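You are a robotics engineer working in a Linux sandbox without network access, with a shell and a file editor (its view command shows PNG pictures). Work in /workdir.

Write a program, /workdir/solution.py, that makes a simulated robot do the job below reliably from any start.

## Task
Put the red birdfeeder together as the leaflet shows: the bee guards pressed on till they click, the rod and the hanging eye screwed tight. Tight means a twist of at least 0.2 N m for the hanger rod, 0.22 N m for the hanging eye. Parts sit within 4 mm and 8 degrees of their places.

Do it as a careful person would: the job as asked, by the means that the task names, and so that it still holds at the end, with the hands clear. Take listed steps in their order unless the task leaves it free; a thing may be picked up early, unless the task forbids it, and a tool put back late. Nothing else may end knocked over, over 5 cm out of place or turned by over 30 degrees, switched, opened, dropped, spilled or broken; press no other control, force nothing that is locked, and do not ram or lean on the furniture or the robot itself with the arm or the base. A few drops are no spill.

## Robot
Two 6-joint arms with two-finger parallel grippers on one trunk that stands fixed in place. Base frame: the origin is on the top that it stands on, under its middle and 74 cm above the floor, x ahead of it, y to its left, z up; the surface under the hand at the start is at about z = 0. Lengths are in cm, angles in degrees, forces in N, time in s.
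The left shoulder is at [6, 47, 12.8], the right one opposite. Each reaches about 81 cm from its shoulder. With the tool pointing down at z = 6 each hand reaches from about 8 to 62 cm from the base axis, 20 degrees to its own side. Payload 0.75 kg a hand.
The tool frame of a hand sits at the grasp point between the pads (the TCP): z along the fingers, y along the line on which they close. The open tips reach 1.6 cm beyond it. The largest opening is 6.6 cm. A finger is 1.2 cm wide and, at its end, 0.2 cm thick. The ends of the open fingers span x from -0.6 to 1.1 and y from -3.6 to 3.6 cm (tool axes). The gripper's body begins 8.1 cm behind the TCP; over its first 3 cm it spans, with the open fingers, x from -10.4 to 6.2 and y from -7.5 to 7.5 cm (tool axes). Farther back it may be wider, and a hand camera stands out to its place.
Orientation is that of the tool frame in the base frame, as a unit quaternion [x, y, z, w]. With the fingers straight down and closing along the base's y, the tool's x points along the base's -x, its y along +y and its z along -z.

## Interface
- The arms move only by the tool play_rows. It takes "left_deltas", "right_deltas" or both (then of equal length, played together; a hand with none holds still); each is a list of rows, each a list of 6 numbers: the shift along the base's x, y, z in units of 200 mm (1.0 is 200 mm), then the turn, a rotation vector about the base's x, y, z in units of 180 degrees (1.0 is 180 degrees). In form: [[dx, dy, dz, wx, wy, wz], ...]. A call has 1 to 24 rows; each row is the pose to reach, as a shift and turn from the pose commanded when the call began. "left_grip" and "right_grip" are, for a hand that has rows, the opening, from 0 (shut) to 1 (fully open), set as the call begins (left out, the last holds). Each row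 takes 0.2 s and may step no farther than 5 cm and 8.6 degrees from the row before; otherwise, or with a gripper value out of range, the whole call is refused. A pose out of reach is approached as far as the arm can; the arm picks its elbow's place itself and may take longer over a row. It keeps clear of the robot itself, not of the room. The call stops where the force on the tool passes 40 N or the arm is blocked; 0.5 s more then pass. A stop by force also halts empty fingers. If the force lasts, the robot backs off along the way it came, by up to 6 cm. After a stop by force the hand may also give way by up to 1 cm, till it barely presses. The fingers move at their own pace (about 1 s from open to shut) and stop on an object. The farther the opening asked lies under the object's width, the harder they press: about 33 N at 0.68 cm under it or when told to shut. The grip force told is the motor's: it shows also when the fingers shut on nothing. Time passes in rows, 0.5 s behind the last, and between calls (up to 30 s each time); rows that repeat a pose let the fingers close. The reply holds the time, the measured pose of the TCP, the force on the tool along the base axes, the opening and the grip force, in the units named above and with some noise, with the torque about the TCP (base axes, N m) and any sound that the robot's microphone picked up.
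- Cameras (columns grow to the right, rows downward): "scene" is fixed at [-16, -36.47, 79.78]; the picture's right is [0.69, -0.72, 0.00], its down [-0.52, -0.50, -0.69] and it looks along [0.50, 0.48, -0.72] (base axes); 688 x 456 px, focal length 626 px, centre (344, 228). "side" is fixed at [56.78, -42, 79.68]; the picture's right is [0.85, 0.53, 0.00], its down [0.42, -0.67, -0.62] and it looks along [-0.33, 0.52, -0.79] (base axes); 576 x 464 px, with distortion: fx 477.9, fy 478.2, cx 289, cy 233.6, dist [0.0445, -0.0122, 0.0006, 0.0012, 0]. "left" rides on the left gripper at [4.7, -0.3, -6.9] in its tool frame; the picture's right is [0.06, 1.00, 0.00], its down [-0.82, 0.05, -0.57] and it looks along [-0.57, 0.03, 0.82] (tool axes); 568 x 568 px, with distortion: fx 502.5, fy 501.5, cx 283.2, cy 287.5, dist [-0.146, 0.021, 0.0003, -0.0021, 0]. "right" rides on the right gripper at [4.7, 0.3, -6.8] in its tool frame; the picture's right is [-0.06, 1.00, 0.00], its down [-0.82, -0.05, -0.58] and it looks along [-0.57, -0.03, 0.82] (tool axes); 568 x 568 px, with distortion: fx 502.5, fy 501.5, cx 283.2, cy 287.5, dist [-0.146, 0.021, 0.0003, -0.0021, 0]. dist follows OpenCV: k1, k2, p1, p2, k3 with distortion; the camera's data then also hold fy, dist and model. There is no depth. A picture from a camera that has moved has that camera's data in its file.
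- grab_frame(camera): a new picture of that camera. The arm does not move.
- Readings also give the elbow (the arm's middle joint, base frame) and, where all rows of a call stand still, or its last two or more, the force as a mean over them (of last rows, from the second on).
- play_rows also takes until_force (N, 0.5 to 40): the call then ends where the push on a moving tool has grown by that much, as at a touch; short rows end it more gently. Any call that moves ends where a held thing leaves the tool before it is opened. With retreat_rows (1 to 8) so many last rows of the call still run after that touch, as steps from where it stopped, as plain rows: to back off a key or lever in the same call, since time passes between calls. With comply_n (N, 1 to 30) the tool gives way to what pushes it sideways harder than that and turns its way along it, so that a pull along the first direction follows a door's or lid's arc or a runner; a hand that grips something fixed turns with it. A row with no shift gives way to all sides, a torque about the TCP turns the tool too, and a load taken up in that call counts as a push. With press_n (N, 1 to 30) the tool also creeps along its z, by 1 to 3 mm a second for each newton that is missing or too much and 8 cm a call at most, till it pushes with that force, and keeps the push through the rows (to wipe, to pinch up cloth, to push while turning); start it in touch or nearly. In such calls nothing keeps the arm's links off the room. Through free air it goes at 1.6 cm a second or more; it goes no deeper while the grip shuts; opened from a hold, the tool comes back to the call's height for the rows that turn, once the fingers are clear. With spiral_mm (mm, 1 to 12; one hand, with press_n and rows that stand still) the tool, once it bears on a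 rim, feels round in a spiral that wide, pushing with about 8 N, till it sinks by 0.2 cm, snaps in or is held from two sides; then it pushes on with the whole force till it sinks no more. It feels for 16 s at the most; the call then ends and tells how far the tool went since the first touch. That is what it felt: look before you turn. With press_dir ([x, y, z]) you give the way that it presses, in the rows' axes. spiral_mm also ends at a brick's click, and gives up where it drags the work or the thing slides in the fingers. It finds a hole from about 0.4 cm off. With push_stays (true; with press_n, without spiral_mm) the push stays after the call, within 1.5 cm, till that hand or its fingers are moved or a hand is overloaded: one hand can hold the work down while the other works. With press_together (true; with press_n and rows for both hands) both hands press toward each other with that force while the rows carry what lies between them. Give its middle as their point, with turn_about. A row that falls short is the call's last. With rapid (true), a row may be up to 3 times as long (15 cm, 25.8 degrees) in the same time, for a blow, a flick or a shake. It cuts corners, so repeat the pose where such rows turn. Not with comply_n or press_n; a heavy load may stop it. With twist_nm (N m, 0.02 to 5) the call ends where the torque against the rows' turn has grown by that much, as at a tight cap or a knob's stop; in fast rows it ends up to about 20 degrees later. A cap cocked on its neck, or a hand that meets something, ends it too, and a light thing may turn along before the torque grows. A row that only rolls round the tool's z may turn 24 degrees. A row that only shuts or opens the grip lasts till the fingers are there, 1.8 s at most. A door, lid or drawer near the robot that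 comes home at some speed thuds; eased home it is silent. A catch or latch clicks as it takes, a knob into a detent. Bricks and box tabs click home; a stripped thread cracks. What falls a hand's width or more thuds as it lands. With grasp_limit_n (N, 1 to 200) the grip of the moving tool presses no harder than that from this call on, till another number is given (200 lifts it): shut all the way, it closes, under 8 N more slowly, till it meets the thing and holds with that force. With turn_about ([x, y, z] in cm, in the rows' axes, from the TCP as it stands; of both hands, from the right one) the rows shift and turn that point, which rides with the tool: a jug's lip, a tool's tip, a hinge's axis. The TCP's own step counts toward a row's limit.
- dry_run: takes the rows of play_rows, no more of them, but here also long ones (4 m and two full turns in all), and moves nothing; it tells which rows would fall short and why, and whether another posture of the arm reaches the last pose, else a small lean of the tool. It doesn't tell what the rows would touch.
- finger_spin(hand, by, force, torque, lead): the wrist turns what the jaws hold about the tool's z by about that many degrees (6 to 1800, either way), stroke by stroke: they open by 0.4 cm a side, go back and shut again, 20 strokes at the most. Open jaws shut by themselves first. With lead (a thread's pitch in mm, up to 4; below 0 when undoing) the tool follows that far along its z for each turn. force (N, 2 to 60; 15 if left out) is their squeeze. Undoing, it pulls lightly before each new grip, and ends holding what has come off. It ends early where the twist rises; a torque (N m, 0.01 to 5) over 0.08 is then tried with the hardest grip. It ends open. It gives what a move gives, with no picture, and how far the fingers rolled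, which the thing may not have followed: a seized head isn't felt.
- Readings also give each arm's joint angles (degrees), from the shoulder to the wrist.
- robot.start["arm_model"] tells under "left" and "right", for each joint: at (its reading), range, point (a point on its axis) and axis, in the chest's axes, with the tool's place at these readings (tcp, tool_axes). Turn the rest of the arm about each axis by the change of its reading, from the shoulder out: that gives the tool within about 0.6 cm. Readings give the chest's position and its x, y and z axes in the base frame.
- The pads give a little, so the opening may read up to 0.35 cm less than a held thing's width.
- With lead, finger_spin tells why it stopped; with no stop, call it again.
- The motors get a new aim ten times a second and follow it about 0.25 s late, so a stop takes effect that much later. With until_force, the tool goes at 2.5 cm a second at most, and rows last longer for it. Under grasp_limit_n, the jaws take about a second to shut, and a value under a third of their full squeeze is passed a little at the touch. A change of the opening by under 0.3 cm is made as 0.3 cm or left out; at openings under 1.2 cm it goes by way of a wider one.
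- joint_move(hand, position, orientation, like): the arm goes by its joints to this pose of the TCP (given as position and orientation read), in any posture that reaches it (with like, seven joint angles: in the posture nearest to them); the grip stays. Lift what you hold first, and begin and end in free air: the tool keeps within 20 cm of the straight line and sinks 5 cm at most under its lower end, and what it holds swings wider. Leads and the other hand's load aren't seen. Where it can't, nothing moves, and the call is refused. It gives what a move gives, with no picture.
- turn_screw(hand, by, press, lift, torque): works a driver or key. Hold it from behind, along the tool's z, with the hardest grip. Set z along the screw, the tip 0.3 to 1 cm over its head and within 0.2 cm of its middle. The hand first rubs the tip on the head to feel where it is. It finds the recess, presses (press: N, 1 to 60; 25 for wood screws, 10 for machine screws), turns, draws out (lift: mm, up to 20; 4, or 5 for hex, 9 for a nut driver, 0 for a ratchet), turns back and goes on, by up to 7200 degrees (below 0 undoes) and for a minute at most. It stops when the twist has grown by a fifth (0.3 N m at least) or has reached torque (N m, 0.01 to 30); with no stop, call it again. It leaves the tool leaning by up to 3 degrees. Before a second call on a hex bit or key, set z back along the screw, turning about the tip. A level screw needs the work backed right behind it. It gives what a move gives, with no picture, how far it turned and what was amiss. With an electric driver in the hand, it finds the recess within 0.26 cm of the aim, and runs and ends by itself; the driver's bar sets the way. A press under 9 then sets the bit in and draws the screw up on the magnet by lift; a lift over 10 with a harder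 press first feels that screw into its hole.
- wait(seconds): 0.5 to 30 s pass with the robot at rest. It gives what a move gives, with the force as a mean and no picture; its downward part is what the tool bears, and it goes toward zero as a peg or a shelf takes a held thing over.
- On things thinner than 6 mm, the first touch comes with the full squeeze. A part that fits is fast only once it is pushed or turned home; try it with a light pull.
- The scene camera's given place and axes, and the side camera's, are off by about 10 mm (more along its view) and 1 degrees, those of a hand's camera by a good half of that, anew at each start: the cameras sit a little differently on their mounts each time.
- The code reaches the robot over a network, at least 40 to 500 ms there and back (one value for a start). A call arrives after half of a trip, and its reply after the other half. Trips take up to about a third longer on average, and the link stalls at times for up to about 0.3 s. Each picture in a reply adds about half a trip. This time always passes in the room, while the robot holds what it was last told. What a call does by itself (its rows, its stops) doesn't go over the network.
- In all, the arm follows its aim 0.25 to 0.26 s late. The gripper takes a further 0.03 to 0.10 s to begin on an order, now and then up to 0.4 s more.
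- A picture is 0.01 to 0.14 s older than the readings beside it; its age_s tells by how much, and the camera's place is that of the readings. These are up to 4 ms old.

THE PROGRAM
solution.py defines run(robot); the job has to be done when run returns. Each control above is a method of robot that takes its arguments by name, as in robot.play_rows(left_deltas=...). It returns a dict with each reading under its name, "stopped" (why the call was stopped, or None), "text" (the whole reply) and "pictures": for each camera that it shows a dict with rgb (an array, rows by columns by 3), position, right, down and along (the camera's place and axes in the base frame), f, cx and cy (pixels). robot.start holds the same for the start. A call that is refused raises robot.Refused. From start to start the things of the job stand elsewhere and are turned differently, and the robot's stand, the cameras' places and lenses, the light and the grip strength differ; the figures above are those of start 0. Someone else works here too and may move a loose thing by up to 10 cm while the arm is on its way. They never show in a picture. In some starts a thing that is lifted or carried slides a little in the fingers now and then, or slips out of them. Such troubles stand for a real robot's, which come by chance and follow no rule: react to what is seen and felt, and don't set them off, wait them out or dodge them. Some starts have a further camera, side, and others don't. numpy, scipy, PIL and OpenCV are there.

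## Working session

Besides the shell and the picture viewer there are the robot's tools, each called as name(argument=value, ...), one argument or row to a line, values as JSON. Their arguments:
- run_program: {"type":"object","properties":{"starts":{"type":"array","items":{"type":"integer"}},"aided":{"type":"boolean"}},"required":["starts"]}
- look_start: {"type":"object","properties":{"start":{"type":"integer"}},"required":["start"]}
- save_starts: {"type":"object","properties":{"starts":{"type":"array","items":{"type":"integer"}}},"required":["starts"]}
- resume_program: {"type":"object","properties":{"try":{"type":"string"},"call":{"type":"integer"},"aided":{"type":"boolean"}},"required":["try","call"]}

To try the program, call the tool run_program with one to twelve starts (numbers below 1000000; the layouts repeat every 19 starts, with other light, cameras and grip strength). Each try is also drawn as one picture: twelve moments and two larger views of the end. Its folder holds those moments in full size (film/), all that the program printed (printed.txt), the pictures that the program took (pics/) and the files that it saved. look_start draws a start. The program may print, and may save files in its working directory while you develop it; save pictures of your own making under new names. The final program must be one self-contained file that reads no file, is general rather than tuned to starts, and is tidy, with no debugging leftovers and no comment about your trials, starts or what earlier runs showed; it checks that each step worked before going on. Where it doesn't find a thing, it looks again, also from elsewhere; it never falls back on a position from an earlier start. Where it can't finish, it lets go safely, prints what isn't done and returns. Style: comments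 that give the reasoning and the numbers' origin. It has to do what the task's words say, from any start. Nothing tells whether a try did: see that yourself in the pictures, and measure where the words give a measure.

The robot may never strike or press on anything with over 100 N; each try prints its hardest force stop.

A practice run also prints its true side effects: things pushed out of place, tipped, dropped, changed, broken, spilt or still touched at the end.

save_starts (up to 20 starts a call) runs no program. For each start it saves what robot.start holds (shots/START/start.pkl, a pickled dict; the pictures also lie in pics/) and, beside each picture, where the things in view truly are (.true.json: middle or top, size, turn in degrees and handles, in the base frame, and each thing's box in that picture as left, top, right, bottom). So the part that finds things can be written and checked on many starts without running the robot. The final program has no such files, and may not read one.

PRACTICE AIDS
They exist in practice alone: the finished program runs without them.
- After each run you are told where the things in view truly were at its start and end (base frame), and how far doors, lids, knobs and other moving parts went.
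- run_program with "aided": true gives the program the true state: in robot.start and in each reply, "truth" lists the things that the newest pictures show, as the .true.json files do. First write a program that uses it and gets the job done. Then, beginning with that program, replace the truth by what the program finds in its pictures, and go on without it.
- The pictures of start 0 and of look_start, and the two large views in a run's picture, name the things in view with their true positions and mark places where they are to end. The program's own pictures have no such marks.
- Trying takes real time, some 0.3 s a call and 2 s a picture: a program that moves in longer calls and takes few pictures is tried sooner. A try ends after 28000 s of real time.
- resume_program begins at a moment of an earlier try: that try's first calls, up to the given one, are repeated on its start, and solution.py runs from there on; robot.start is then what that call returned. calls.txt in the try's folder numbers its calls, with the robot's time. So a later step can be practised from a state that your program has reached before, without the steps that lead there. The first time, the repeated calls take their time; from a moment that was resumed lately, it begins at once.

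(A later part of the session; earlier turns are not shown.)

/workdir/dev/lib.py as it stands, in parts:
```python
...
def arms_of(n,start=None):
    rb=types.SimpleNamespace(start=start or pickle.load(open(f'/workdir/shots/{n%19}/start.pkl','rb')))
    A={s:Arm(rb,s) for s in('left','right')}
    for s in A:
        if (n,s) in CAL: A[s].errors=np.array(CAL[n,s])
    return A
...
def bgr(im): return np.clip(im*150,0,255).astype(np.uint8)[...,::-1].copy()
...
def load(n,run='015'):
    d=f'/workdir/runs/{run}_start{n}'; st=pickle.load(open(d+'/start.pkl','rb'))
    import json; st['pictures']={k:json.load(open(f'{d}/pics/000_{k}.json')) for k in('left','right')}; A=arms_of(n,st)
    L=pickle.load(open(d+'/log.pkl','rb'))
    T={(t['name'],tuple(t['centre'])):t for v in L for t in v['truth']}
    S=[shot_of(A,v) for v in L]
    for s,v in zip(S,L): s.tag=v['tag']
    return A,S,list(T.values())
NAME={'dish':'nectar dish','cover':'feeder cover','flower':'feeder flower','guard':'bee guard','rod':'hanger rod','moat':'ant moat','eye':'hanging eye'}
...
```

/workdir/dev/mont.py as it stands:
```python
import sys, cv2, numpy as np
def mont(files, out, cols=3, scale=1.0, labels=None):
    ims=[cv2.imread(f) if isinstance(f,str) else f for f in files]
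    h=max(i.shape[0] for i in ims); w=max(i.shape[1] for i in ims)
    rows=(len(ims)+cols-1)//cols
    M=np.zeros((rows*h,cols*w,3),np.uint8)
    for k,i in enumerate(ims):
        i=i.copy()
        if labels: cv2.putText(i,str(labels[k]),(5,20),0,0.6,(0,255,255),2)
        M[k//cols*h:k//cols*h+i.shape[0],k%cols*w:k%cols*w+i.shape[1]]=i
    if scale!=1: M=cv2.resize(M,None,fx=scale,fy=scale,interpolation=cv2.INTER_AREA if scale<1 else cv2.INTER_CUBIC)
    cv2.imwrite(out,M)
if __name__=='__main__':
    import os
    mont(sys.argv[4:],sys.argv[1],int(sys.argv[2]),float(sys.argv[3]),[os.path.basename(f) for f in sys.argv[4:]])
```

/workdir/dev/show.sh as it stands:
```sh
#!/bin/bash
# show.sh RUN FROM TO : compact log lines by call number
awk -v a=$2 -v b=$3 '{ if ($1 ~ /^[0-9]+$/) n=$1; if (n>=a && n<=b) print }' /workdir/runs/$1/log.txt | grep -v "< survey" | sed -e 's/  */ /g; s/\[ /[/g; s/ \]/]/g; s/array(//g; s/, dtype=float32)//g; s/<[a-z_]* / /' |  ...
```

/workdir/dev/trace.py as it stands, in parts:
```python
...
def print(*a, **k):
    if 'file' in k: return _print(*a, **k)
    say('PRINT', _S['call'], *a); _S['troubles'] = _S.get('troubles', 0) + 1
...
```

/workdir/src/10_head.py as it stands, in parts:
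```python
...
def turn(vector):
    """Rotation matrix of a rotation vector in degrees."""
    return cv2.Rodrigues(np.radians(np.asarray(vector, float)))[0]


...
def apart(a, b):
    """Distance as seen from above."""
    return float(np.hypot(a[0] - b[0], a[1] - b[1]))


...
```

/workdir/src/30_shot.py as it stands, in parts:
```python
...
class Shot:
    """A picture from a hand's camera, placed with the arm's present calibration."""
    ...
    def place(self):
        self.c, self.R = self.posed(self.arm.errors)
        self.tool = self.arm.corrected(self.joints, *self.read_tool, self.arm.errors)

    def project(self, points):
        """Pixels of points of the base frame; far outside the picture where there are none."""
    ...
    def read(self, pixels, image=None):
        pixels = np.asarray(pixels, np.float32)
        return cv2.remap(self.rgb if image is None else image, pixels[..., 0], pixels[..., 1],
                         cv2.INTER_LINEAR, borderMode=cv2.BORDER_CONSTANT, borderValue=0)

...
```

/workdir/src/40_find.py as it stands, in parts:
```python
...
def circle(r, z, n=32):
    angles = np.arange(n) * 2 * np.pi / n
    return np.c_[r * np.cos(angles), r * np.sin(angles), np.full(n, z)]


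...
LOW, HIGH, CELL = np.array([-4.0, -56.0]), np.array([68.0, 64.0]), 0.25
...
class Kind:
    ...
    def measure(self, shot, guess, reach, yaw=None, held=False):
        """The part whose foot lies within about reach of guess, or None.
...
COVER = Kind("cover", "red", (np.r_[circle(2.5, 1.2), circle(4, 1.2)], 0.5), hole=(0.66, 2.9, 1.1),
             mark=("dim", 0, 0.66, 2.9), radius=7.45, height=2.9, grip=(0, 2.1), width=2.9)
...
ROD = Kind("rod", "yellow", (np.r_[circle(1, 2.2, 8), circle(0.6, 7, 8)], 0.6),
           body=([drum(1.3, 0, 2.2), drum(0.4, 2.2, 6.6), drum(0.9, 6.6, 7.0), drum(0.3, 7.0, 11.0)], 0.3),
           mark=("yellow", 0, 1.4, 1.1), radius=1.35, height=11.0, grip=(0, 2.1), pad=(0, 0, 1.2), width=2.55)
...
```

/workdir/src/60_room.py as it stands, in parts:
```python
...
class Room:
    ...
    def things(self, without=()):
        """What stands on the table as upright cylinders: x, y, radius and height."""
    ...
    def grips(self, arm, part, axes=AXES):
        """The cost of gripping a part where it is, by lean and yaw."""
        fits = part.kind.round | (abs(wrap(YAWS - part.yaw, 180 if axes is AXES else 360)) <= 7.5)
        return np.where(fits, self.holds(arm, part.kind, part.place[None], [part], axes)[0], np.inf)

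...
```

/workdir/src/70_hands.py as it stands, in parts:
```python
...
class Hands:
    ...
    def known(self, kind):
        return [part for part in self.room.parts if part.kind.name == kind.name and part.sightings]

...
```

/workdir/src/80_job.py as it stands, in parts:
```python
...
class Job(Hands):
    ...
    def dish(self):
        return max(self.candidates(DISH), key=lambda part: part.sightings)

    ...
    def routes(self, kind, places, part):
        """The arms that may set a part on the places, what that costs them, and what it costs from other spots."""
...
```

```bash
cd /workdir; grep -h "< inspect" runs/017_start*/log.txt | sed 's/array(//g; s/, dtype=float32)//g; s/  */ /g' | cut -c1-170; dev/show.sh 017_start24 128 185 190
```

```text
< inspect (None, '')
< inspect ([0, 0, 0, 0, 0]), [('pegs', [0. , 0. , 0. , 0.2, 0. ], [0., 0., 0., 0., 0.], [0.21, 0.21, 0.29, 0.55, 0.34])])
< inspect ([0, 0, 0, 1, 0]), [('pegs', [0., 0., 0., 1., 0.], [0., 0., 0., 0., 0.], [0.22, 0.24, 0.36, 0.54, 0.31])])
< inspect ([0, 0, 0, 1, 0]), [('pegs', [0., 0., 0., 1., 0.], [0., 0., 0., 0., 0.], [0.16, 0.14, 0.24, 0.52, 0.32])])
< inspect ([0, 0, 0, 2, 0]), [('pegs', [0. , 0. , 0. , 0.34, 0. ], [0., 0., 0., 1., 0.], [ 0.3 , 0.44, 0.41, -0.12, 0.22])])
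< inspect (None, '')
< inspect ([0, 0, 0, 0, 0]), [('pegs', [0., 0., 0., 0., 0.], [0., 0., 0., 0., 0.], [0.32, 0.27, 0.27, 0.27, 0.32])])
< inspect ([0, 0, 0, 1, 0]), [('pegs', [0., 0., 0., 1., 0.], [0., 0., 0., 0., 0.], [0.31, 0.3 , 0.29, 0.28, 0.29])])
< inspect ([0, 0, 0, 2, 0]), [('pegs', [0. , 0. , 0. , 0.78, 0. ], [0., 0., 0., 1., 0.], [0.32, 0.32, 0.29, 0.75, 0.27])])
< inspect (None, '')
< inspect (None, '')
< inspect ([0, 0, 0, 0, 0]), [('pegs', [0., 0., 0., 0., 0.], [0., 0., 0., 0., 0.], [0.36, 0.21, 0.19, 0.31, 0.4 ])])
< inspect ([0, 0, 0, 1, 0]), [('pegs', [0. , 0. , 0.01, 1. , 0. ], [0., 0., 0., 0., 0.], [0.35, 0.31, 0.45, 0.41, 0.38])])
< inspect ([0, 0, 0, 2, 0]), [('pegs', [0. , 0. , 0. , 0.4, 0. ], [0., 0., 0., 1., 0.], [ 0.39, 0.26, 0.26, -0.18, 0.39])])
< inspect (None, '')
< inspect ([0, 0, 1, 0, 0]), [('pegs', [0. , 0. , 0.75, 0. , 0. ], [0., 0., 0., 0., 0.], [0.19, 0.22, 0.54, 0.33, 0.22])])
< inspect ([0, 0, 2, 0, 0]), [('pegs', [0. , 0. , 0.36, 0. , 0. ], [0. , 0. , 0.65, 0. , 0. ], [ 0.25, 0.36, -0.06, 0.23, 0.18])])
< inspect (None, '')
< inspect ([0, 0, 0, 0, 0]), [('pegs', [0., 0., 0., 0., 0.], [0., 0., 0., 0., 0.], [0.35, 0.35, 0.34, 0.42, 0.43])])
< inspect ([0, 0, 1, 0, 0]), [('pegs', [0. , 0. , 0.81, 0. , 0. ], [0., 0., 0., 0., 0.], [0.33, 0.32, 0.36, 0.41, 0.45])])
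< inspect ([0, 0, 2, 0, 0]), [('pegs', [0. , 0. , 0.6, 0. , 0. ], [0. , 0. , 0.64, 0. , 0. ], [ 0.34, 0.37, -0.19, 0.44, 0.43])])
 129 201 l travel [46.42 34.81 13.89] tl [-0.3 -0.1] y-15 F [0.5 -0.8 1.5] Tz0.03 w6.58 
 MEAS 131 pick rod guess [46.32 34.73 -0.] -> [-0.02 0.05] body:0.82 probe:1.66 T[46.8 34.8 0.] y84 t0
 132 204 l approach [46.71 34.6 4.48] tl [1.4 -0.5] y-15 F [0.1 -0.3 1.] Tz0.02 w4.76 
 133 205 l sink [46.48 34.56 3.77] tl [1. -0.4] y-15 F [0.1 0.1 1.4] Tz0.07 w4.76 
 134 206 l aim [46.33 34.67 3.6] tl [0.4 -0.1] y-16 F [0.4 0.2 1.1] Tz0.05 w4.76 
 135 206 l sink [46.07 34.79 3.26] tl [-0.5 0.5] y-16 F [-1.1 1.1 0.5] Tz-0.04 w4.76 
 136 208 l grip [46.12 34.78 3.25] tl [-0.5 0.3] y-16 F [-1.5 0.3 3.4] Tz0.00 w2.55 
 MEAS 137 pick rod held guess [46.3 34.79 -0.] -> [0.18 -0.11] body:0.68 probe:1.67 T[46.8 34.8 0.] y84 t0
 138 209 l lift [46.27 34.76 5.11] tl [-0.1 0.3] y-16 F [0.2 -0.1 -3.1] Tz-0.03 w2.55 foot [46.62 34.64 1.91] T[47. 34.8 1.9] y84 t0 
> sight 138 left [32.71 13.1 -0.] lean0
 139 213 l travel [33.93 12. 11.44] tl [-0.1 -0.2] y-45 F [0. 0.6 -0.1] Tz-0.05 w2.55 foot [34.17 11.7 8.24] T[34.6 12. 8.2] y55 t1 
 MEAS 140 sight rod held guess [34.18 11.77 8.16] -> [0.21 -0.17] body:0.58 probe:1.50 T[34.6 12. 8.1] y55 t0
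PRINT 140 Trouble: the rod has moved in the fingers.
> recover 140
 141 214 l grip [33.91 12.03 11.36] tl [-0.2 -0.] y-45 F [-0.9 0.2 -0.9] Tz-0.01 w2.55 foot [34.15 11.74 8.16] T[34.6 12. 8.1] y55 t0 
 142 215 l recover [33.93 12.01 12.68] tl [-0.4 0.3] y-45 F [0.6 -0.7 -2.] Tz-0.01 w2.55 foot [34.15 11.73 9.47] T[34.6 11.9 9.5] y55 t0 
> put 143 left [46. 16. 0.] lean0
 144 218 l travel [45.88 16.69 5.28] tl [-0.1 0.2] y-30 F [0.1 0. -0.4] Tz-0.04 w2.55 foot [46.18 16.47 2.07] T[46.6 16.7 2.] y70 t0 
 145 219 l approach [45.73 15.84 4.32] tl [1.1 -0.9] y-30 F [0.4 0.1 -0.2] Tz-0.05 w2.55 foot [46.1 15.56 1.12] T[46.4 15.8 1.1] y69 t2 
 146 220 l sink [45.57 15.91 3.65] tl [0.7 -0.5] y-30 F [-1.3 1.6 -1.4] Tz-0.01 w2.55 foot [45.91 15.66 0.45] T[46.3 15.9 0.4] y70 t1 
 147 221 l sink [45.52 15.92 3.23] tl [0.2 -0.3] y-30 F [0.2 -0.7 3.6] Tz-0.01 w2.55 foot [45.85 15.68 0.03] T[46.2 15.9 0.] y70 t1 
 148 222 l grip [45.41 16. 2.99] tl [-0.1 0.1] y-30 F [-2.3 1.3 2.3] Tz-0.01 w4.76 foot [45.71 15.77 -0.22] T[46.1 15.9 0.] y70 t2 
 149 224 l release [45.49 15.88 13.37] tl [0.2 -0.3] y-30 F [0.9 -0.9 -1.9] Tz0.04 w4.76 
> pick 149 left rod[45.85 15.68 0.] lean0
 150 226 l travel [45.93 15.87 14.21] tl [0.3 -0.2] y-15 F [1.1 -1.8 1.4] Tz-0.02 w6.55 
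 MEAS 152 pick rod guess [45.85 15.68 0.] -> [-0.17 0.15] body:0.82 probe:1.62 T[46.3 15.9 0.] y70 t0
 153 229 l approach [46.06 15.45 4.68] tl [0.7 -0.7] y-15 F [0.7 -0.2 1.3] Tz-0.03 w4.76 
 154 230 l sink [45.83 15.55 3.63] tl [0. -0.2] y-15 F [-0.6 1.5 -0.1] Tz-0.04 w4.76 
 155 231 l aim [45.71 15.76 3.58] tl [-0.3 0.5] y-15 F [0.3 1.2 0.4] Tz-0.04 w4.76 
 156 232 l sink [45.64 15.85 3.41] tl [-0.3 0.5] y-15 F [-1. 1. 0.2] Tz-0.02 w4.76 
 157 233 l grip [45.53 15.83 3.27] tl [-0.6 0.7] y-15 F [-1.4 0.9 2.] Tz0.00 w2.58 
 MEAS 158 pick rod held guess [45.68 15.83 -0.] -> [0.22 -0.04] body:0.66 probe:1.67 T[46.3 15.9 0.] y70 t0
 159 234 l lift [45.62 15.87 4.78] tl [-1. 1.2] y-15 F [-0.7 -0.6 -2.7] Tz0.00 w2.58 foot [45.96 15.82 1.49] T[46.4 15.9 1.5] y70 t1 
> sight 159 left [32.71 13.1 -0.] lean0
 160 237 l travel [33.91 12.04 11.45] tl [-0. -0.3] y-45 F [1.4 -2. -0.9] Tz0.03 w2.58 foot [34.19 11.72 8.18] T[34.6 12.1 8.1] y39 t1 
 MEAS 161 sight rod held guess [34.2 11.78 8.1] -> [-0.01 0.09] body:0.58 probe:1.56 T[34.6 12.1 8.1] y39 t1
 MEAS 161 sight stud guess [32.71 13.1 -0.] -> [0.05 -0.04] body:0.61 probe:3.33 T[33.2 13.2 0.] y-89 t0
> insert 161 left [32.76 13.06 6.85] lean0
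 162 238 l approach [32.77 13.31 11.63] tl [1.1 -1.] y-45 F [3. -2.5 -0.5] Tz-0.04 w2.58 foot [33.12 12.96 8.36] T[33.4 13.4 8.3] y39 t2 
 163 239 l sink [32.67 13.35 10.7] tl [0.8 -0.6] y-45 F [-0.7 0.8 -0.8] Tz-0.01 w2.58 foot [32.99 13.02 7.42] T[33.3 13.4 7.4] y39 t2 
 164 240 l aim [32.53 13.35 10.64] tl [0.1 -0.6] y-45 F [-0.2 0.5 0.2] Tz-0.01 w2.58 foot [32.82 13.02 7.36] T[33.2 13.4 7.3] y39 t1 
 165 241 l sink [32.36 13.32 9.41] tl [-0.9 0.8] y-45 F [0.5 -0.2 0.6] Tz-0.04 w2.55 foot [32.59 13.07 6.12] T[33.1 13.3 6.1] y36 t0 
 166 242 l sink [32.31 13.32 9.38] tl [-1. 0.8] y-45 F [-1.2 0.8 4.9] Tz0.01 w2.55 foot [32.54 13.06 6.09] T[33.1 13.3 6.1] y35 t0 
 insert True
> screw 166 left rod
 167 244 l push [32.31 13.31 9.37] tl [-1.2 1.] y-45 F [-2.7 2.4 10.1] Tz-0.03 w2.55 
 168 247 l spin [32.72 13.35 9.39] tl [-0.6 1.1] y146 F [-1.2 0.7 12.] Tz0.07 w2.55 {'twist_nm': 0.15}
 169 248 l ease [32.74 13.36 9.4] tl [-0.5 1.1] y145 F [-2.1 2.8 -1.3] Tz-0.01 w2.55 
 170 249 l grip [32.72 13.36 9.43] tl [-0.5 1.1] y145 F [-2. 1.6 -0.6] Tz-0.07 w4.76 
 171 253 l spin [33.11 13.33 9.72] tl [-0.1 0.7] y105 F [0.2 0.3 -0.1] Tz0.02 w4.76 
 MEAS 172 regrip rod held guess [32.76 13.06 6.05] -> [-0.58 0.59] body:0.53 probe:1.52 T[32.8 13.4 6.1] y-109 t0
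 173 254 l approach [32.07 13.69 10.15] tl [0.4 -0.5] y106 F [2.1 -3.1 0.8] Tz-0.09 w4.76 
 174 255 l sink [32.01 13.74 10.04] tl [0.4 -0.5] y106 F [0.5 -0.5 1.4] Tz-0.04 w4.76 
 175 256 l aim [32.13 13.68 9.84] tl [0.8 -0.3] y106 F [-0.3 0.5 0.6] Tz-0.02 w4.76 
 176 256 l aim [32.13 13.67 9.83] tl [0.7 -0.3] y106 F [0. 0.4 0.8] Tz-0.06 w4.76 
 177 257 l aim [32.2 13.59 9.68] tl [0.9 -0.4] y106 F [0.7 0.1 1.6] Tz-0.03 w4.76 
 178 258 l sink [32.26 13.53 9.49] tl [0.9 -0.4] y106 F [-1. 0. 0.9] Tz-0.04 w4.76 
 179 259 l grip [32.21 13.53 9.41] tl [0.7 -0.3] y106 F [-1. 2.2 1.1] Tz0.01 w2.52 
 180 261 l push [32.21 13.53 9.4] tl [0.7 -0.3] y106 F [0.7 -1. 8.8] Tz0.01 w2.52 
 181 265 l spin [32.07 13.7 9.33] tl [0.1 0.2] y145 F [0.2 0.8 4.3] Tz0.08 w2.52 {'twist_nm': 0.15}
 182 266 l ease [32.08 13.7 9.34] tl [0.2 0.1] y145 F [-0.1 0.7 -0.9] Tz-0.07 w2.52 
 183 267 l grip [32.1 13.66 9.35] tl [0.1 0.] y145 F [1.1 -0.4 -0.6] Tz-0.01 w4.73 
 184 271 l spin [32.04 13.68 9.4] tl [-0. 0.1] y105 F [0.7 0.1 -0.9] Tz-0.08 w4.73 
 MEAS 185 regrip rod held guess [32.18 13.65 5.96] -> [0.04 0.36] body:0.51 probe:1.48 T[32.8 13.7 6.] y-70 t0
```

```bash
cd /workdir; dev/show.sh 017_start24 186 318 170 | grep -v " aim \| sink \| approach \| ease " | cut -c1-150 | tail -62
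```

```text
 202 299 l spin [31.7 14.48 9.3] tl [-0.4 0.5] y146 F [-3.3 4.2 11.6] Tz0.04 w2.49 {'twist_nm': 0.15}
 204 301 l grip [31.67 14.53 9.33] tl [-0.6 0.8] y145 F [-1.1 0.8 -1.3] Tz-0.06 w4.70 
 205 305 l spin [31.79 14.36 9.44] tl [-0.3 0.5] y105 F [1.7 -0.4 -0.4] Tz-0.05 w4.70 
 MEAS 206 regrip rod held guess [32.18 14.36 5.79] -> [-0.25 0.27] body:0.53 probe:1.57 T[32.5 14.4 5.8] y4 t0
 213 311 l grip [31.88 14.6 9.23] tl [0.5 -0.6] y105 F [-1.7 1.5 4.1] Tz0.02 w2.55 
 214 313 l push [31.87 14.59 9.22] tl [0.5 -0.6] y105 F [0.5 0.2 7.9] Tz0.01 w2.55 
 215 317 l spin [31.66 14.51 9.21] tl [-0.1 -0.] y146 F [-0.6 1.7 8.8] Tz0.06 w2.52 {'twist_nm': 0.15}
 217 319 l grip [31.69 14.51 9.33] tl [-0.1 -0.] y146 F [-1.3 1.2 -1.] Tz-0.01 w4.73 
 218 323 l spin [31.71 14.36 9.47] tl [-0.1 -0.2] y106 F [-0.7 1.6 -1.8] Tz-0.04 w4.73 
 MEAS 219 regrip rod held guess [31.93 14.63 5.7] -> [-0.15 0.15] body:0.51 probe:1.56 T[32.4 14.6 5.7] y42 t0
 223 328 l grip [31.78 14.76 9.14] tl [0.3 -0.3] y106 F [-1.2 -0.9 7.1] Tz0.07 w2.61 
 224 329 l push [31.78 14.75 9.14] tl [0.3 -0.3] y106 F [0.6 -0.8 10.8] Tz0.01 w2.61 
 225 334 l spin [31.36 14.92 9.02] tl [-0.4 0.5] y145 F [-1.9 2.7 10.6] Tz0.07 w2.58 {'twist_nm': 0.15}
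 227 336 l grip [31.32 14.98 9.01] tl [-0.5 0.7] y145 F [0. 0.7 -0.1] Tz-0.02 w4.78 
 228 340 l spin [31.22 14.95 9.06] tl [-0.7 0.6] y105 F [-1.8 2.5 0.9] Tz-0.02 w4.78 
 MEAS 229 regrip rod held guess [31.78 14.78 5.61] -> [-0.37 0.51] body:0.53 probe:1.50 T[32. 15.1 5.6] y81 t0
 236 347 l grip [31.47 15.16 8.96] tl [-0. -0.5] y105 F [-1.6 2.1 3.2] Tz0.01 w2.61 
 237 348 l push [31.47 15.16 8.95] tl [-0.1 -0.6] y105 F [0.9 -1.9 9.6] Tz-0.01 w2.61 
 238 353 l spin [31.15 15.24 8.84] tl [-0.5 0.2] y146 F [-1.8 0.6 10.5] Tz0.05 w2.61 {'twist_nm': 0.15}
 240 355 l grip [31.16 15.23 8.88] tl [-0.4 0.2] y146 F [0. 0.5 -0.4] Tz0.00 w4.73 
 241 359 l spin [31.28 15.1 9.05] tl [-0. 0.1] y105 F [0.4 0.5 -0.1] Tz-0.03 w4.73 
 MEAS 242 regrip rod held guess [31.41 15.29 5.52] -> [-0.18 0.26] body:0.51 probe:1.47 T[31.8 15.3 5.5] y122 t0
 247 364 l grip [31.32 15.54 8.99] tl [0.6 -0.3] y106 F [0.3 -0.2 5.3] Tz-0.02 w2.61 
 248 366 l push [31.31 15.54 8.99] tl [0.6 -0.3] y106 F [1.7 -0.4 8.6] Tz0.01 w2.61 
 249 369 l spin [31.13 15.49 9.01] tl [0.2 -0.4] y-48 F [0.8 0. 2.4] Tz-0.09 w2.58 {'twist_nm': 0.15} stopped in row 8 (left hand): the torque grew by
 251 371 l grip [31.2 15.23 9.43] tl [0.3 -1.] y-47 F [0.4 -0.5 -2.3] Tz0.02 w4.78 
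 252 373 l spin [31.18 15.18 10.29] tl [-0.1 0.9] y112 F [-0.4 1.6 0.2] Tz-0.04 w4.78 
 MEAS 253 regrip rod held guess [31.23 15.55 5.5] -> [-0.44 0.23] body:0.50 probe:1.56 T[31.4 15.6 5.5] y-31 t0
 257 378 l grip [30.77 15.81 8.87] tl [-0.1 -0.] y113 F [-1.1 1.2 4.6] Tz0.05 w2.52 
 258 379 l push [30.76 15.8 8.86] tl [-0.1 -0.] y113 F [0.4 -0.4 16.9] Tz0.02 w2.52 
 259 382 l spin [30.8 15.85 8.87] tl [0.2 0.1] y99 F [-1.1 0.9 -2.6] Tz-0.05 w2.52 {'twist_nm': 0.32} stopped in row 6 (left hand): the torque grew by
 261 384 l grip [31.33 15.39 9.76] tl [1.5 -1.] y99 F [0.1 0.1 -1.8] Tz-0.02 w4.73 
 262 385 l spin [31.34 15.36 9.96] tl [1.4 -1.] y109 F [0. 0.2 -1.1] Tz-0.04 w4.73 
 MEAS 263 regrip rod held guess [30.79 15.78 5.5] -> [0.63 -0.39] body:0.56 probe:1.56 T[32. 15.3 5.5] y-44 t0
 269 391 l grip [31.46 15.35 8.82] tl [0.2 0.3] y109 F [-1.4 0.4 -0.5] Tz0.02 w2.61 
 270 393 l push [31.42 15.34 8.79] tl [0.3 -0.] y109 F [2.8 -4.2 19.9] Tz-0.03 w2.61 
 271 395 l spin [31.17 15.51 8.73] tl [0. -0.] y95 F [-1.1 0.8 -1.5] Tz-0.07 w2.52 {'twist_nm': 0.32} stopped in row 6 (left hand): the torque grew by
 273 397 l grip [31.66 14.93 9.92] tl [1.6 -2.] y95 F [-0.4 -0.1 -1.4] Tz-0.01 w4.73 
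 274 398 l spin [31.74 14.99 10.11] tl [2.7 -1.] y115 F [0.2 1.1 -0.8] Tz-0.01 w4.73 
 MEAS 275 regrip rod held guess [31.42 15.38 5.5] -> [0.34 -0.65] body:0.54 probe:1.56 T[32.4 14.7 5.5] y-48 t0
 284 407 l grip [31.8 14.63 8.95] tl [0. 0.3] y115 F [-2. 1.3 0.] Tz0.02 w2.64 
 285 409 l push [31.69 14.74 8.94] tl [0.3 0.] y115 F [7. -7.5 20.2] Tz-0.03 w2.64 
 286 411 l push [31.51 14.93 8.72] tl [-0.1 0.3] y116 F [6.8 -6.6 24.1] Tz0.08 w2.64 
 287 415 l spin [31.05 15.24 8.58] tl [-1.9 -0.4] y86 F [-0.7 0.9 0.5] Tz-0.03 w2.52 {'twist_nm': 0.32} stopped in row 11 (left hand): the torque grew
 289 417 l grip [31.37 14.42 10.38] tl [-0.5 -4.4] y88 F [0.5 0. -1.8] Tz-0.01 w4.73 
 290 418 l spin [31.53 14.6 10.76] tl [1.2 -2.2] y108 F [-0.7 2.4 -1.8] Tz-0.04 w4.73 
 MEAS 291 regrip rod held guess [31.75 14.74 5.5] -> [-0.21 -0.82] body:0.37 probe:1.56 T[32.2 13.8 5.5] y-56 t0
 297 424 l grip [31.54 13.87 9.] tl [0.6 0.3] y107 F [1.5 0.8 6.4] Tz-0.06 w2.61 
 298 426 l push [31.12 14.27 8.98] tl [0.1 0.2] y108 F [5.8 -3.9 24.8] Tz0.08 w2.58 
 299 427 l push [31.04 14.47 8.96] tl [-0. 0.4] y108 F [5.6 -6.7 29.2] Tz0.05 w2.58 
 300 428 l spin [31.08 14.62 8.99] tl [-0.3 -0.1] y106 F [-0.1 -0.2 1.3] Tz-0.14 w2.58 {'twist_nm': 0.32} stopped in row 3 (left hand): the torque gre
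 302 431 l grip [32.01 13.46 11.39] tl [2.5 -3.6] y107 F [0.6 -1.1 -1.9] Tz0.03 w4.78 
 303 432 l spin [32.03 13.45 11.42] tl [2.5 -3.6] y107 F [0.3 -1.5 -0.9] Tz0.03 w4.78 
 MEAS 304 regrip rod held guess [31.54 13.92 5.5] -> [-0.37 0.32] body:0.24 probe:1.29 T[32.8 11.9 5.5] y-42 t0
 315 443 l grip [30.92 14.41 8.79] tl [0.7 -1.1] y107 F [-0.5 0. 0.2] Tz0.04 w0.00 
PRINT 315 Trouble: the fingers didn't close on the rod as they should.
> recover 315
 316 444 l grip [30.92 14.41 8.78] tl [0.6 -1.2] y107 F [-0.4 1.1 1.9] Tz-0.05 w2.20 
 317 445 l recover [31.48 13.68 10.34] tl [1.2 -1.9] y107 F [-0.8 1.2 -1.3] Tz0.04 w2.20 
> search 318 rod [10. -6. 0.]
PRINT 318 Trouble: no rod is to be seen.
> recover 318
```

```bash
cd /workdir; cat dev/lib.py; ls runs/017_start24/pics | tr '\n' ' ' | cut -c1-900
```

```text
import glob,pickle,sys,os,types
sys.path.insert(0,'/workdir/dev')
from mont import mont
exec(compile(''.join(open(f).read() for f in sorted(glob.glob('/workdir/src/*.py'))),'SRC','exec'))
np.set_printoptions(precision=2,suppress=True,linewidth=200)
CAL={}
def arms_of(n,start=None):
    rb=types.SimpleNamespace(start=start or pickle.load(open(f'/workdir/shots/{n%19}/start.pkl','rb')))
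    A={s:Arm(rb,s) for s in('left','right')}
    for s in A:
        if (n,s) in CAL: A[s].errors=np.array(CAL[n,s])
    return A
def shot_of(A,v):
    a=A[v['side']]
    if 'read' in v: a.take(v['read'])
    else:
        a.q=v['q']; a.width=v['width']
        if 'rp' in v: a.read_p,a.read_R=v['rp']
        else: a.read_p,a.read_R=a.chain(a.q)[:2]
    return Shot(a,v['pic'])
def bgr(im): return np.clip(im*150,0,255).astype(np.uint8)[...,::-1].copy()
def side_view(S,c,w,z0,z1,k=60):
    d=unit(at_height(np.array(c)-S.c,0)); e=np.cross(d,UP)
    z,u=np.meshgrid(np.arange(z1,z0,-1/k),np.arange(-w,w,1/k),indexing='ij')
    im=bgr(S.read(S.project(at_height(c,0)+u[...,None]*e+z[...,None]*UP)))
    for zz in np.arange(np.ceil(z0),z1,0.5):
        y=int((z1-zz)*k); cv2.line(im,(0,y),(im.shape[1] if zz%1==0 else 20,y),(255,255,0),1)
        if zz%1==0: cv2.putText(im,'%g'%zz,(0,y-2),0,0.5,(255,0,0),1)
    for uu in np.arange(-int(w),w,1): x=int((uu+w)*k); cv2.line(im,(x,0),(x,im.shape[0]),(255,255,0),1)
    return im
def top_view(S,c,w,z,k=60):
    im=bgr(S.from_above(np.array(c[:2])-w,np.array(c[:2])+w,z,1/k))
    for uu in np.arange(-int(w),w,1):
        x=int((uu+w)*k); cv2.line(im,(x,0),(x,im.shape[0]),(255,255,0),1); cv2.line(im,(0,x),(im.shape[0],x),(255,255,0),1)
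    return im
def load(n,run='015'):
    d=f'/workdir/runs/{run}_start{n}'; st=pickle.load(open(d+'/start.pkl','rb'))
    import json; st['pictures']={k:json.load(open(f'{d}/pics/000_{k}.json')) for k in('left','right')}; A=arms_of(n,st)
    L=pickle.load(open(d+'/log.pkl','rb'))
    T={(t['name'],tuple(t['centre'])):t for v in L for t in v['truth']}
    S=[shot_of(A,v) for v in L]
    for s,v in zip(S,L): s.tag=v['tag']
    return A,S,list(T.values())
NAME={'dish':'nectar dish','cover':'feeder cover','flower':'feeder flower','guard':'bee guard','rod':'hanger rod','moat':'ant moat','eye':'hanging eye'}
if os.path.exists('/workdir/dev/cals.pkl'): CAL.update(pickle.load(open('/workdir/dev/cals.pkl','rb')))
000_left.json 000_left.png 000_right.json 000_right.png 000_scene.json 000_scene.png 000_side.json 000_side.png 007_left.json 007_left.png 010_left.json 010_left.png 012_left.json 012_left.png 015_left.json 015_left.png 017_left.json 017_left.png 020_left.json 020_left.png 023_left.json 023_left.png 025_left.json 025_left.png 029_right.json 029_right.png 032_right.json 032_right.png 034_right.json 034_right.png 037_right.json 037_right.png 039_right.json 039_right.png 042_right.json 042_right.png 045_right.json 045_right.png 047_right.json 047_right.png 050_right.json 050_right.png 052_right.json 052_right.png 054_right.json 054_right.png 057_right.json 057_right.png 059_right.json 059_right.png 063_left.json 063_left.png 067_left.json 067_left.png 073_left.json 073_left.png 076_left.json 076_left.png 090_left.json 090_left.png 095_right.json 095_right.png 103_right.json 103_right.png 10
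```

```bash
cd /workdir; cat >> dev/lib.py <<'P'
import json
class Run:
    """Shots of a dev run by call number."""
    def __init__(s,name):
        s.d=f'/workdir/runs/{name}'; st=pickle.load(open(s.d+'/start.pkl','rb')); s.A=arms_of(-1,st)
        s.meta={m['call']:m for m in pickle.load(open(s.d+'/shots.pkl','rb'))}
    def shot(s,call):
        m=s.meta[call]; a=s.A[m['side']]; a.q=m['q']; a.errors=m['errors']; a.width=m['width']
        f='%s/pics/%03d_%s'%(s.d,call,m['side']); p=json.load(open(f+'.json')); p['rgb']=cv2.imread(f+'.png')[...,::-1]
        S=Shot(a,p); S.meta=m; return S
    def joints(s):
        f=open(s.d+'/joints.pkl','rb'); L=[]
        while True:
            try: L.append(pickle.load(f))
            except EOFError: return L
def draw(S,shape,place,yaw=0,im=None,col=(255,255,0)):
    im=bgr(S.rgb) if im is None else im
    for piece in shape:
        px=S.project(place+piece@turn([0,0,yaw]).T); px=px[px.min(1)>-900]
        if len(px)>2: cv2.polylines(im,[cv2.convexHull(px.astype(np.int32))],True,col,1)
    return im
def truth_of(S,name,near=None):
    L=[t for t in S.meta['truth'] if t['name']==NAME[name]]
    if near is not None: L.sort(key=lambda t:apart(t['centre'],near))
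    return np.array([*L[0]['centre'][:2],L[0]['foot_top_z'][0]]) if L else None
P
cat dev/mont.py; grep -h "torque grew" runs/017_start24/calls.txt runs/017_start24/log.txt | sed 's/.*stopped/stopped/' | head -4
cat > dev/v1.py <<'P'
from lib import *
r=Run('017_start24'); ims=[]
for c in (131,137,140,161,172,219):
    S=r.shot(c); k,g,reach,yaw,held=S.meta['meas'][0]; p=ROD.measure(S,g,reach,yaw,held)
    im=draw(S,ROD.body[0],p.place); draw(S,ROD.body[0],truth_of(S,'rod')+[-.45,-.1,0],im=im,col=(255,0,255)); ims.append(im)
cv2.imwrite('/tmp/a.png',np.vstack([np.hstack(ims[:3]),np.hstack(ims[3:])]))
P
cd dev; OMP_NUM_THREADS=1 python3 v1.py
```

```text
import sys, cv2, numpy as np
def mont(files, out, cols=3, scale=1.0, labels=None):
    ims=[cv2.imread(f) if isinstance(f,str) else f for f in files]
    h=max(i.shape[0] for i in ims); w=max(i.shape[1] for i in ims)
    rows=(len(ims)+cols-1)//cols
    M=np.zeros((rows*h,cols*w,3),np.uint8)
    for k,i in enumerate(ims):
        i=i.copy()
        if labels: cv2.putText(i,str(labels[k]),(5,20),0,0.6,(0,255,255),2)
        M[k//cols*h:k//cols*h+i.shape[0],k%cols*w:k%cols*w+i.shape[1]]=i
    if scale!=1: M=cv2.resize(M,None,fx=scale,fy=scale,interpolation=cv2.INTER_AREA if scale<1 else cv2.INTER_CUBIC)
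    cv2.imwrite(out,M)
if __name__=='__main__':
    import os
    mont(sys.argv[4:],sys.argv[1],int(sys.argv[2]),float(sys.argv[3]),[os.path.basename(f) for f in sys.argv[4:]])
stopped in row 8 (left hand): the torque grew by the amount asked; the commanded pose is now the measured one
stopped in row 6 (left hand): the torque grew by the amount asked; the commanded pose is now the measured one
stopped in row 6 (left hand): the torque grew by the amount asked; the commanded pose is now the measured one
stopped in row 11 (left hand): the torque grew by the amount asked; the commanded pose is now the measured oneTraceback (most recent call last):
  File "/workdir/dev/v1.py", line 4, in <module>
    S=r.shot(c); k,g,reach,yaw,held=S.meta['meas'][0]; p=ROD.measure(S,g,reach,yaw,held)
  File "/workdir/dev/lib.py", line 54, in shot
    f='%s/pics/%03d_%s'%(s.d,call,m['side']); p=json.load(open(f+'.json')); p['rgb']=cv2.imread(f+'.png')[...,::-1]
                                                          ~~~~^^^^^^^^^^^
FileNotFoundError: [Errno 2] No such file or directory: '/workdir/runs/017_start24/pics/131_left.json'
```

View /tmp/a.png

```text
The path /tmp/a.png does not exist. Please provide a valid path.
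```

```bash
cd /workdir; ls runs/017_start24/pics | grep png | tr '\n' ' ' | cut -c330-; python3 -c "
import pickle;print([m['call'] for m in pickle.load(open('runs/017_start24/shots.pkl','rb'))])"; sed -n '1,14p' runs/017_start24/calls.txt | cut -c1-150
```

```text
_right.png 063_left.png 067_left.png 073_left.png 076_left.png 090_left.png 095_right.png 103_right.png 107_right.png 121_left.png 125_right.png 133_right.png 136_right.png 154_left.png 157_left.png 163_left.png 167_left.png 180_left.png 187_left.png 190_left.png 202_left.png 216_left.png 228_left.png 239_left.png 254_left.png 264_left.png 279_left.png 290_left.png 301_left.png 314_left.png 330_left.png 344_left.png 
[6, 8, 10, 12, 14, 16, 18, 20, 23, 25, 27, 29, 31, 33, 35, 37, 39, 41, 43, 45, 47, 50, 53, 58, 61, 73, 77, 84, 87, 99, 103, 110, 113, 128, 131, 137, 140, 152, 158, 161, 172, 185, 196, 206, 219, 229, 242, 253, 263, 275, 291, 304]
1 0.9 s joint_move
2 3.9 s play_rows
3 4.8 s joint_move
4 7.3 s play_rows
5 8.5 s play_rows
6 8.7 s grab_frame
7 12.3 s play_rows
8 12.4 s grab_frame
9 15.0 s play_rows
10 15.1 s grab_frame
11 19.4 s play_rows
12 19.5 s grab_frame
13 22.1 s play_rows
14 22.2 s grab_frame
```

```bash
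cd /workdir; python3 - <<'P'
s=open('dev/lib.py').read()
s=s.replace("""        s.meta={m['call']:m for m in pickle.load(open(s.d+'/shots.pkl','rb'))}
""","""        s.meta={m['call']:m for m in pickle.load(open(s.d+'/shots.pkl','rb'))}
        F=[f[:-4] for f in sorted(glob.glob(s.d+'/pics/*.png'),key=lambda f:int(os.path.basename(f).split('_')[0])) if '/000_' not in f]
        s.file=dict(zip(list(s.meta)[::-1],F[::-1]))
""").replace("f='%s/pics/%03d_%s'%(s.d,call,m['side']);","f=s.file[call];")
open('dev/lib.py','w').write(s)
P
cd dev; OMP_NUM_THREADS=1 python3 v1.py
```

```text
(no output)
```

View /tmp/a.png

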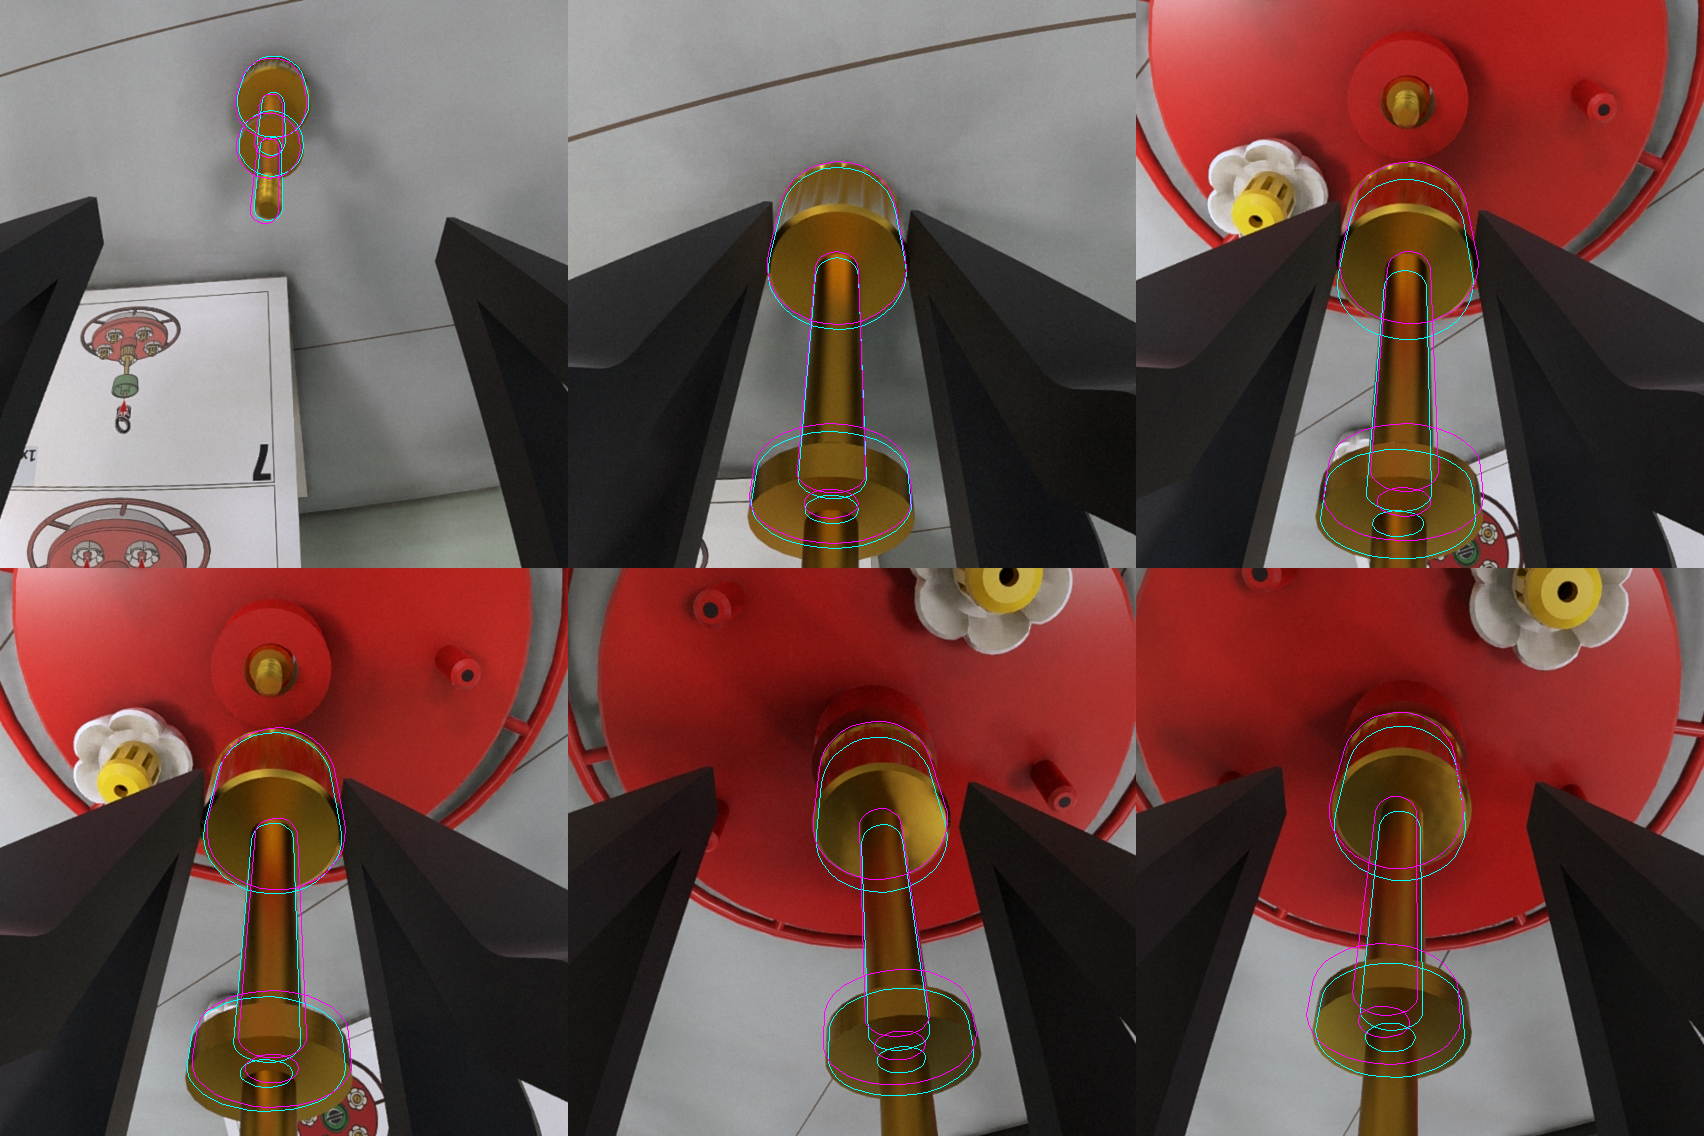

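```bash
cd /workdir/dev; cat > v2.py <<'P'
from lib import *
ims=[]
for n,ks in ((27,(1,2)),(19,(1,)),(29,(2,3)),(20,(3,))):
    r=Run(f'017_start{n}'); cs=[c for c,m in r.meta.items() if m['tag'].startswith('regard<inspect')]
    for k in ks: ims.append(bgr(r.shot(cs[k]).rgb))
mont(ims,'/tmp/a.png',3,0.8)
P
OMP_NUM_THREADS=1 python3 v2.py
```

```text
(no output)
```

View /tmp/a.png

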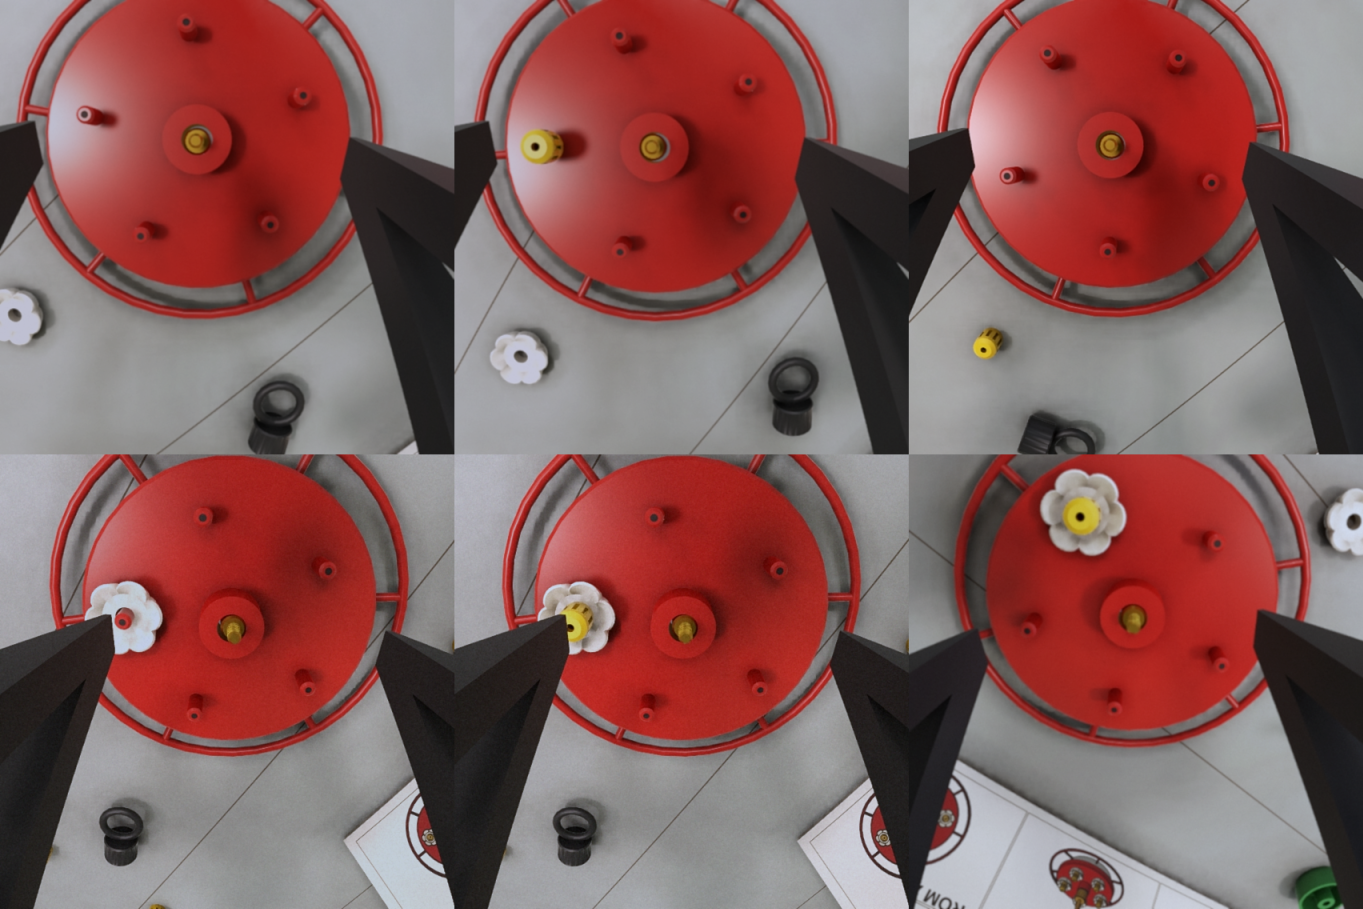

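```bash
cd /workdir/dev; cat >> lib.py <<'P'
import zlib,io
def state(name,step):
    d=f'/workdir/runs/{name}'; rb=types.SimpleNamespace(start=pickle.load(open(d+'/start.pkl','rb')),Refused=KeyError)
    u=pickle.Unpickler(io.BytesIO(zlib.decompress(open(glob.glob(f'{d}/state_{step:02d}_*.z')[0],'rb').read()))); u.persistent_load=lambda k: rb if k=='robot' else globals()[k]
    J=Job(rb); vars(J).update(u.load()); return J
def room_pic(room):
    im=np.dstack([room.bare*120+40]*3).astype(np.uint8); im[...,2]=np.maximum(im[...,2],np.clip(room.clutter*25,0,255).astype(np.uint8))
    im=cv2.resize(im,None,fx=2,fy=2,interpolation=0)
    for x,y,r,h in room.things(): cv2.circle(im,(int((y-LOW[1])*8),int((x-LOW[0])*8)),int(r*8),(255,255,0),1)
    return im[::-1,::-1].copy()
P
cat > v3.py <<'P'
from lib import *
J=state('017_start22',2); c=J.known(COVER)[0]; print(J.dish.place,c.place)
arms,fits,onward=J.routes(COVER,J.dish.place[None],c)
print(fits.min((1,3))); print([J.room.grips(a,c).min(1) for a in arms])
mont([room_pic(state(f'017_start{n}',2).room) for n in (22,19,20,24,27,29)],'/tmp/a.png',3,0.55)
P
OMP_NUM_THREADS=1 python3 v3.py; grep -h "^CAL" ../runs/017*/log.txt | tr '\n' ' '
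```

```text
[30.35  3.87 -0.  ] [35.22 24.05  0.  ]
[[ inf  inf  inf 0.   0.    inf  inf]
 [ inf  inf  inf 0.78 0.17  inf  inf]]
[array([inf, inf, inf, inf, inf, inf, inf]), array([inf, inf, inf, inf, inf, inf, inf])]
CAL [28 41] CAL [26 41] CAL [16 28] CAL [16 29] CAL [ 9 20] CAL [14 23] CAL [22 38] CAL [27 39] CAL [13 32] CAL [22 33] CAL [26 34] CAL [26 36] 
```

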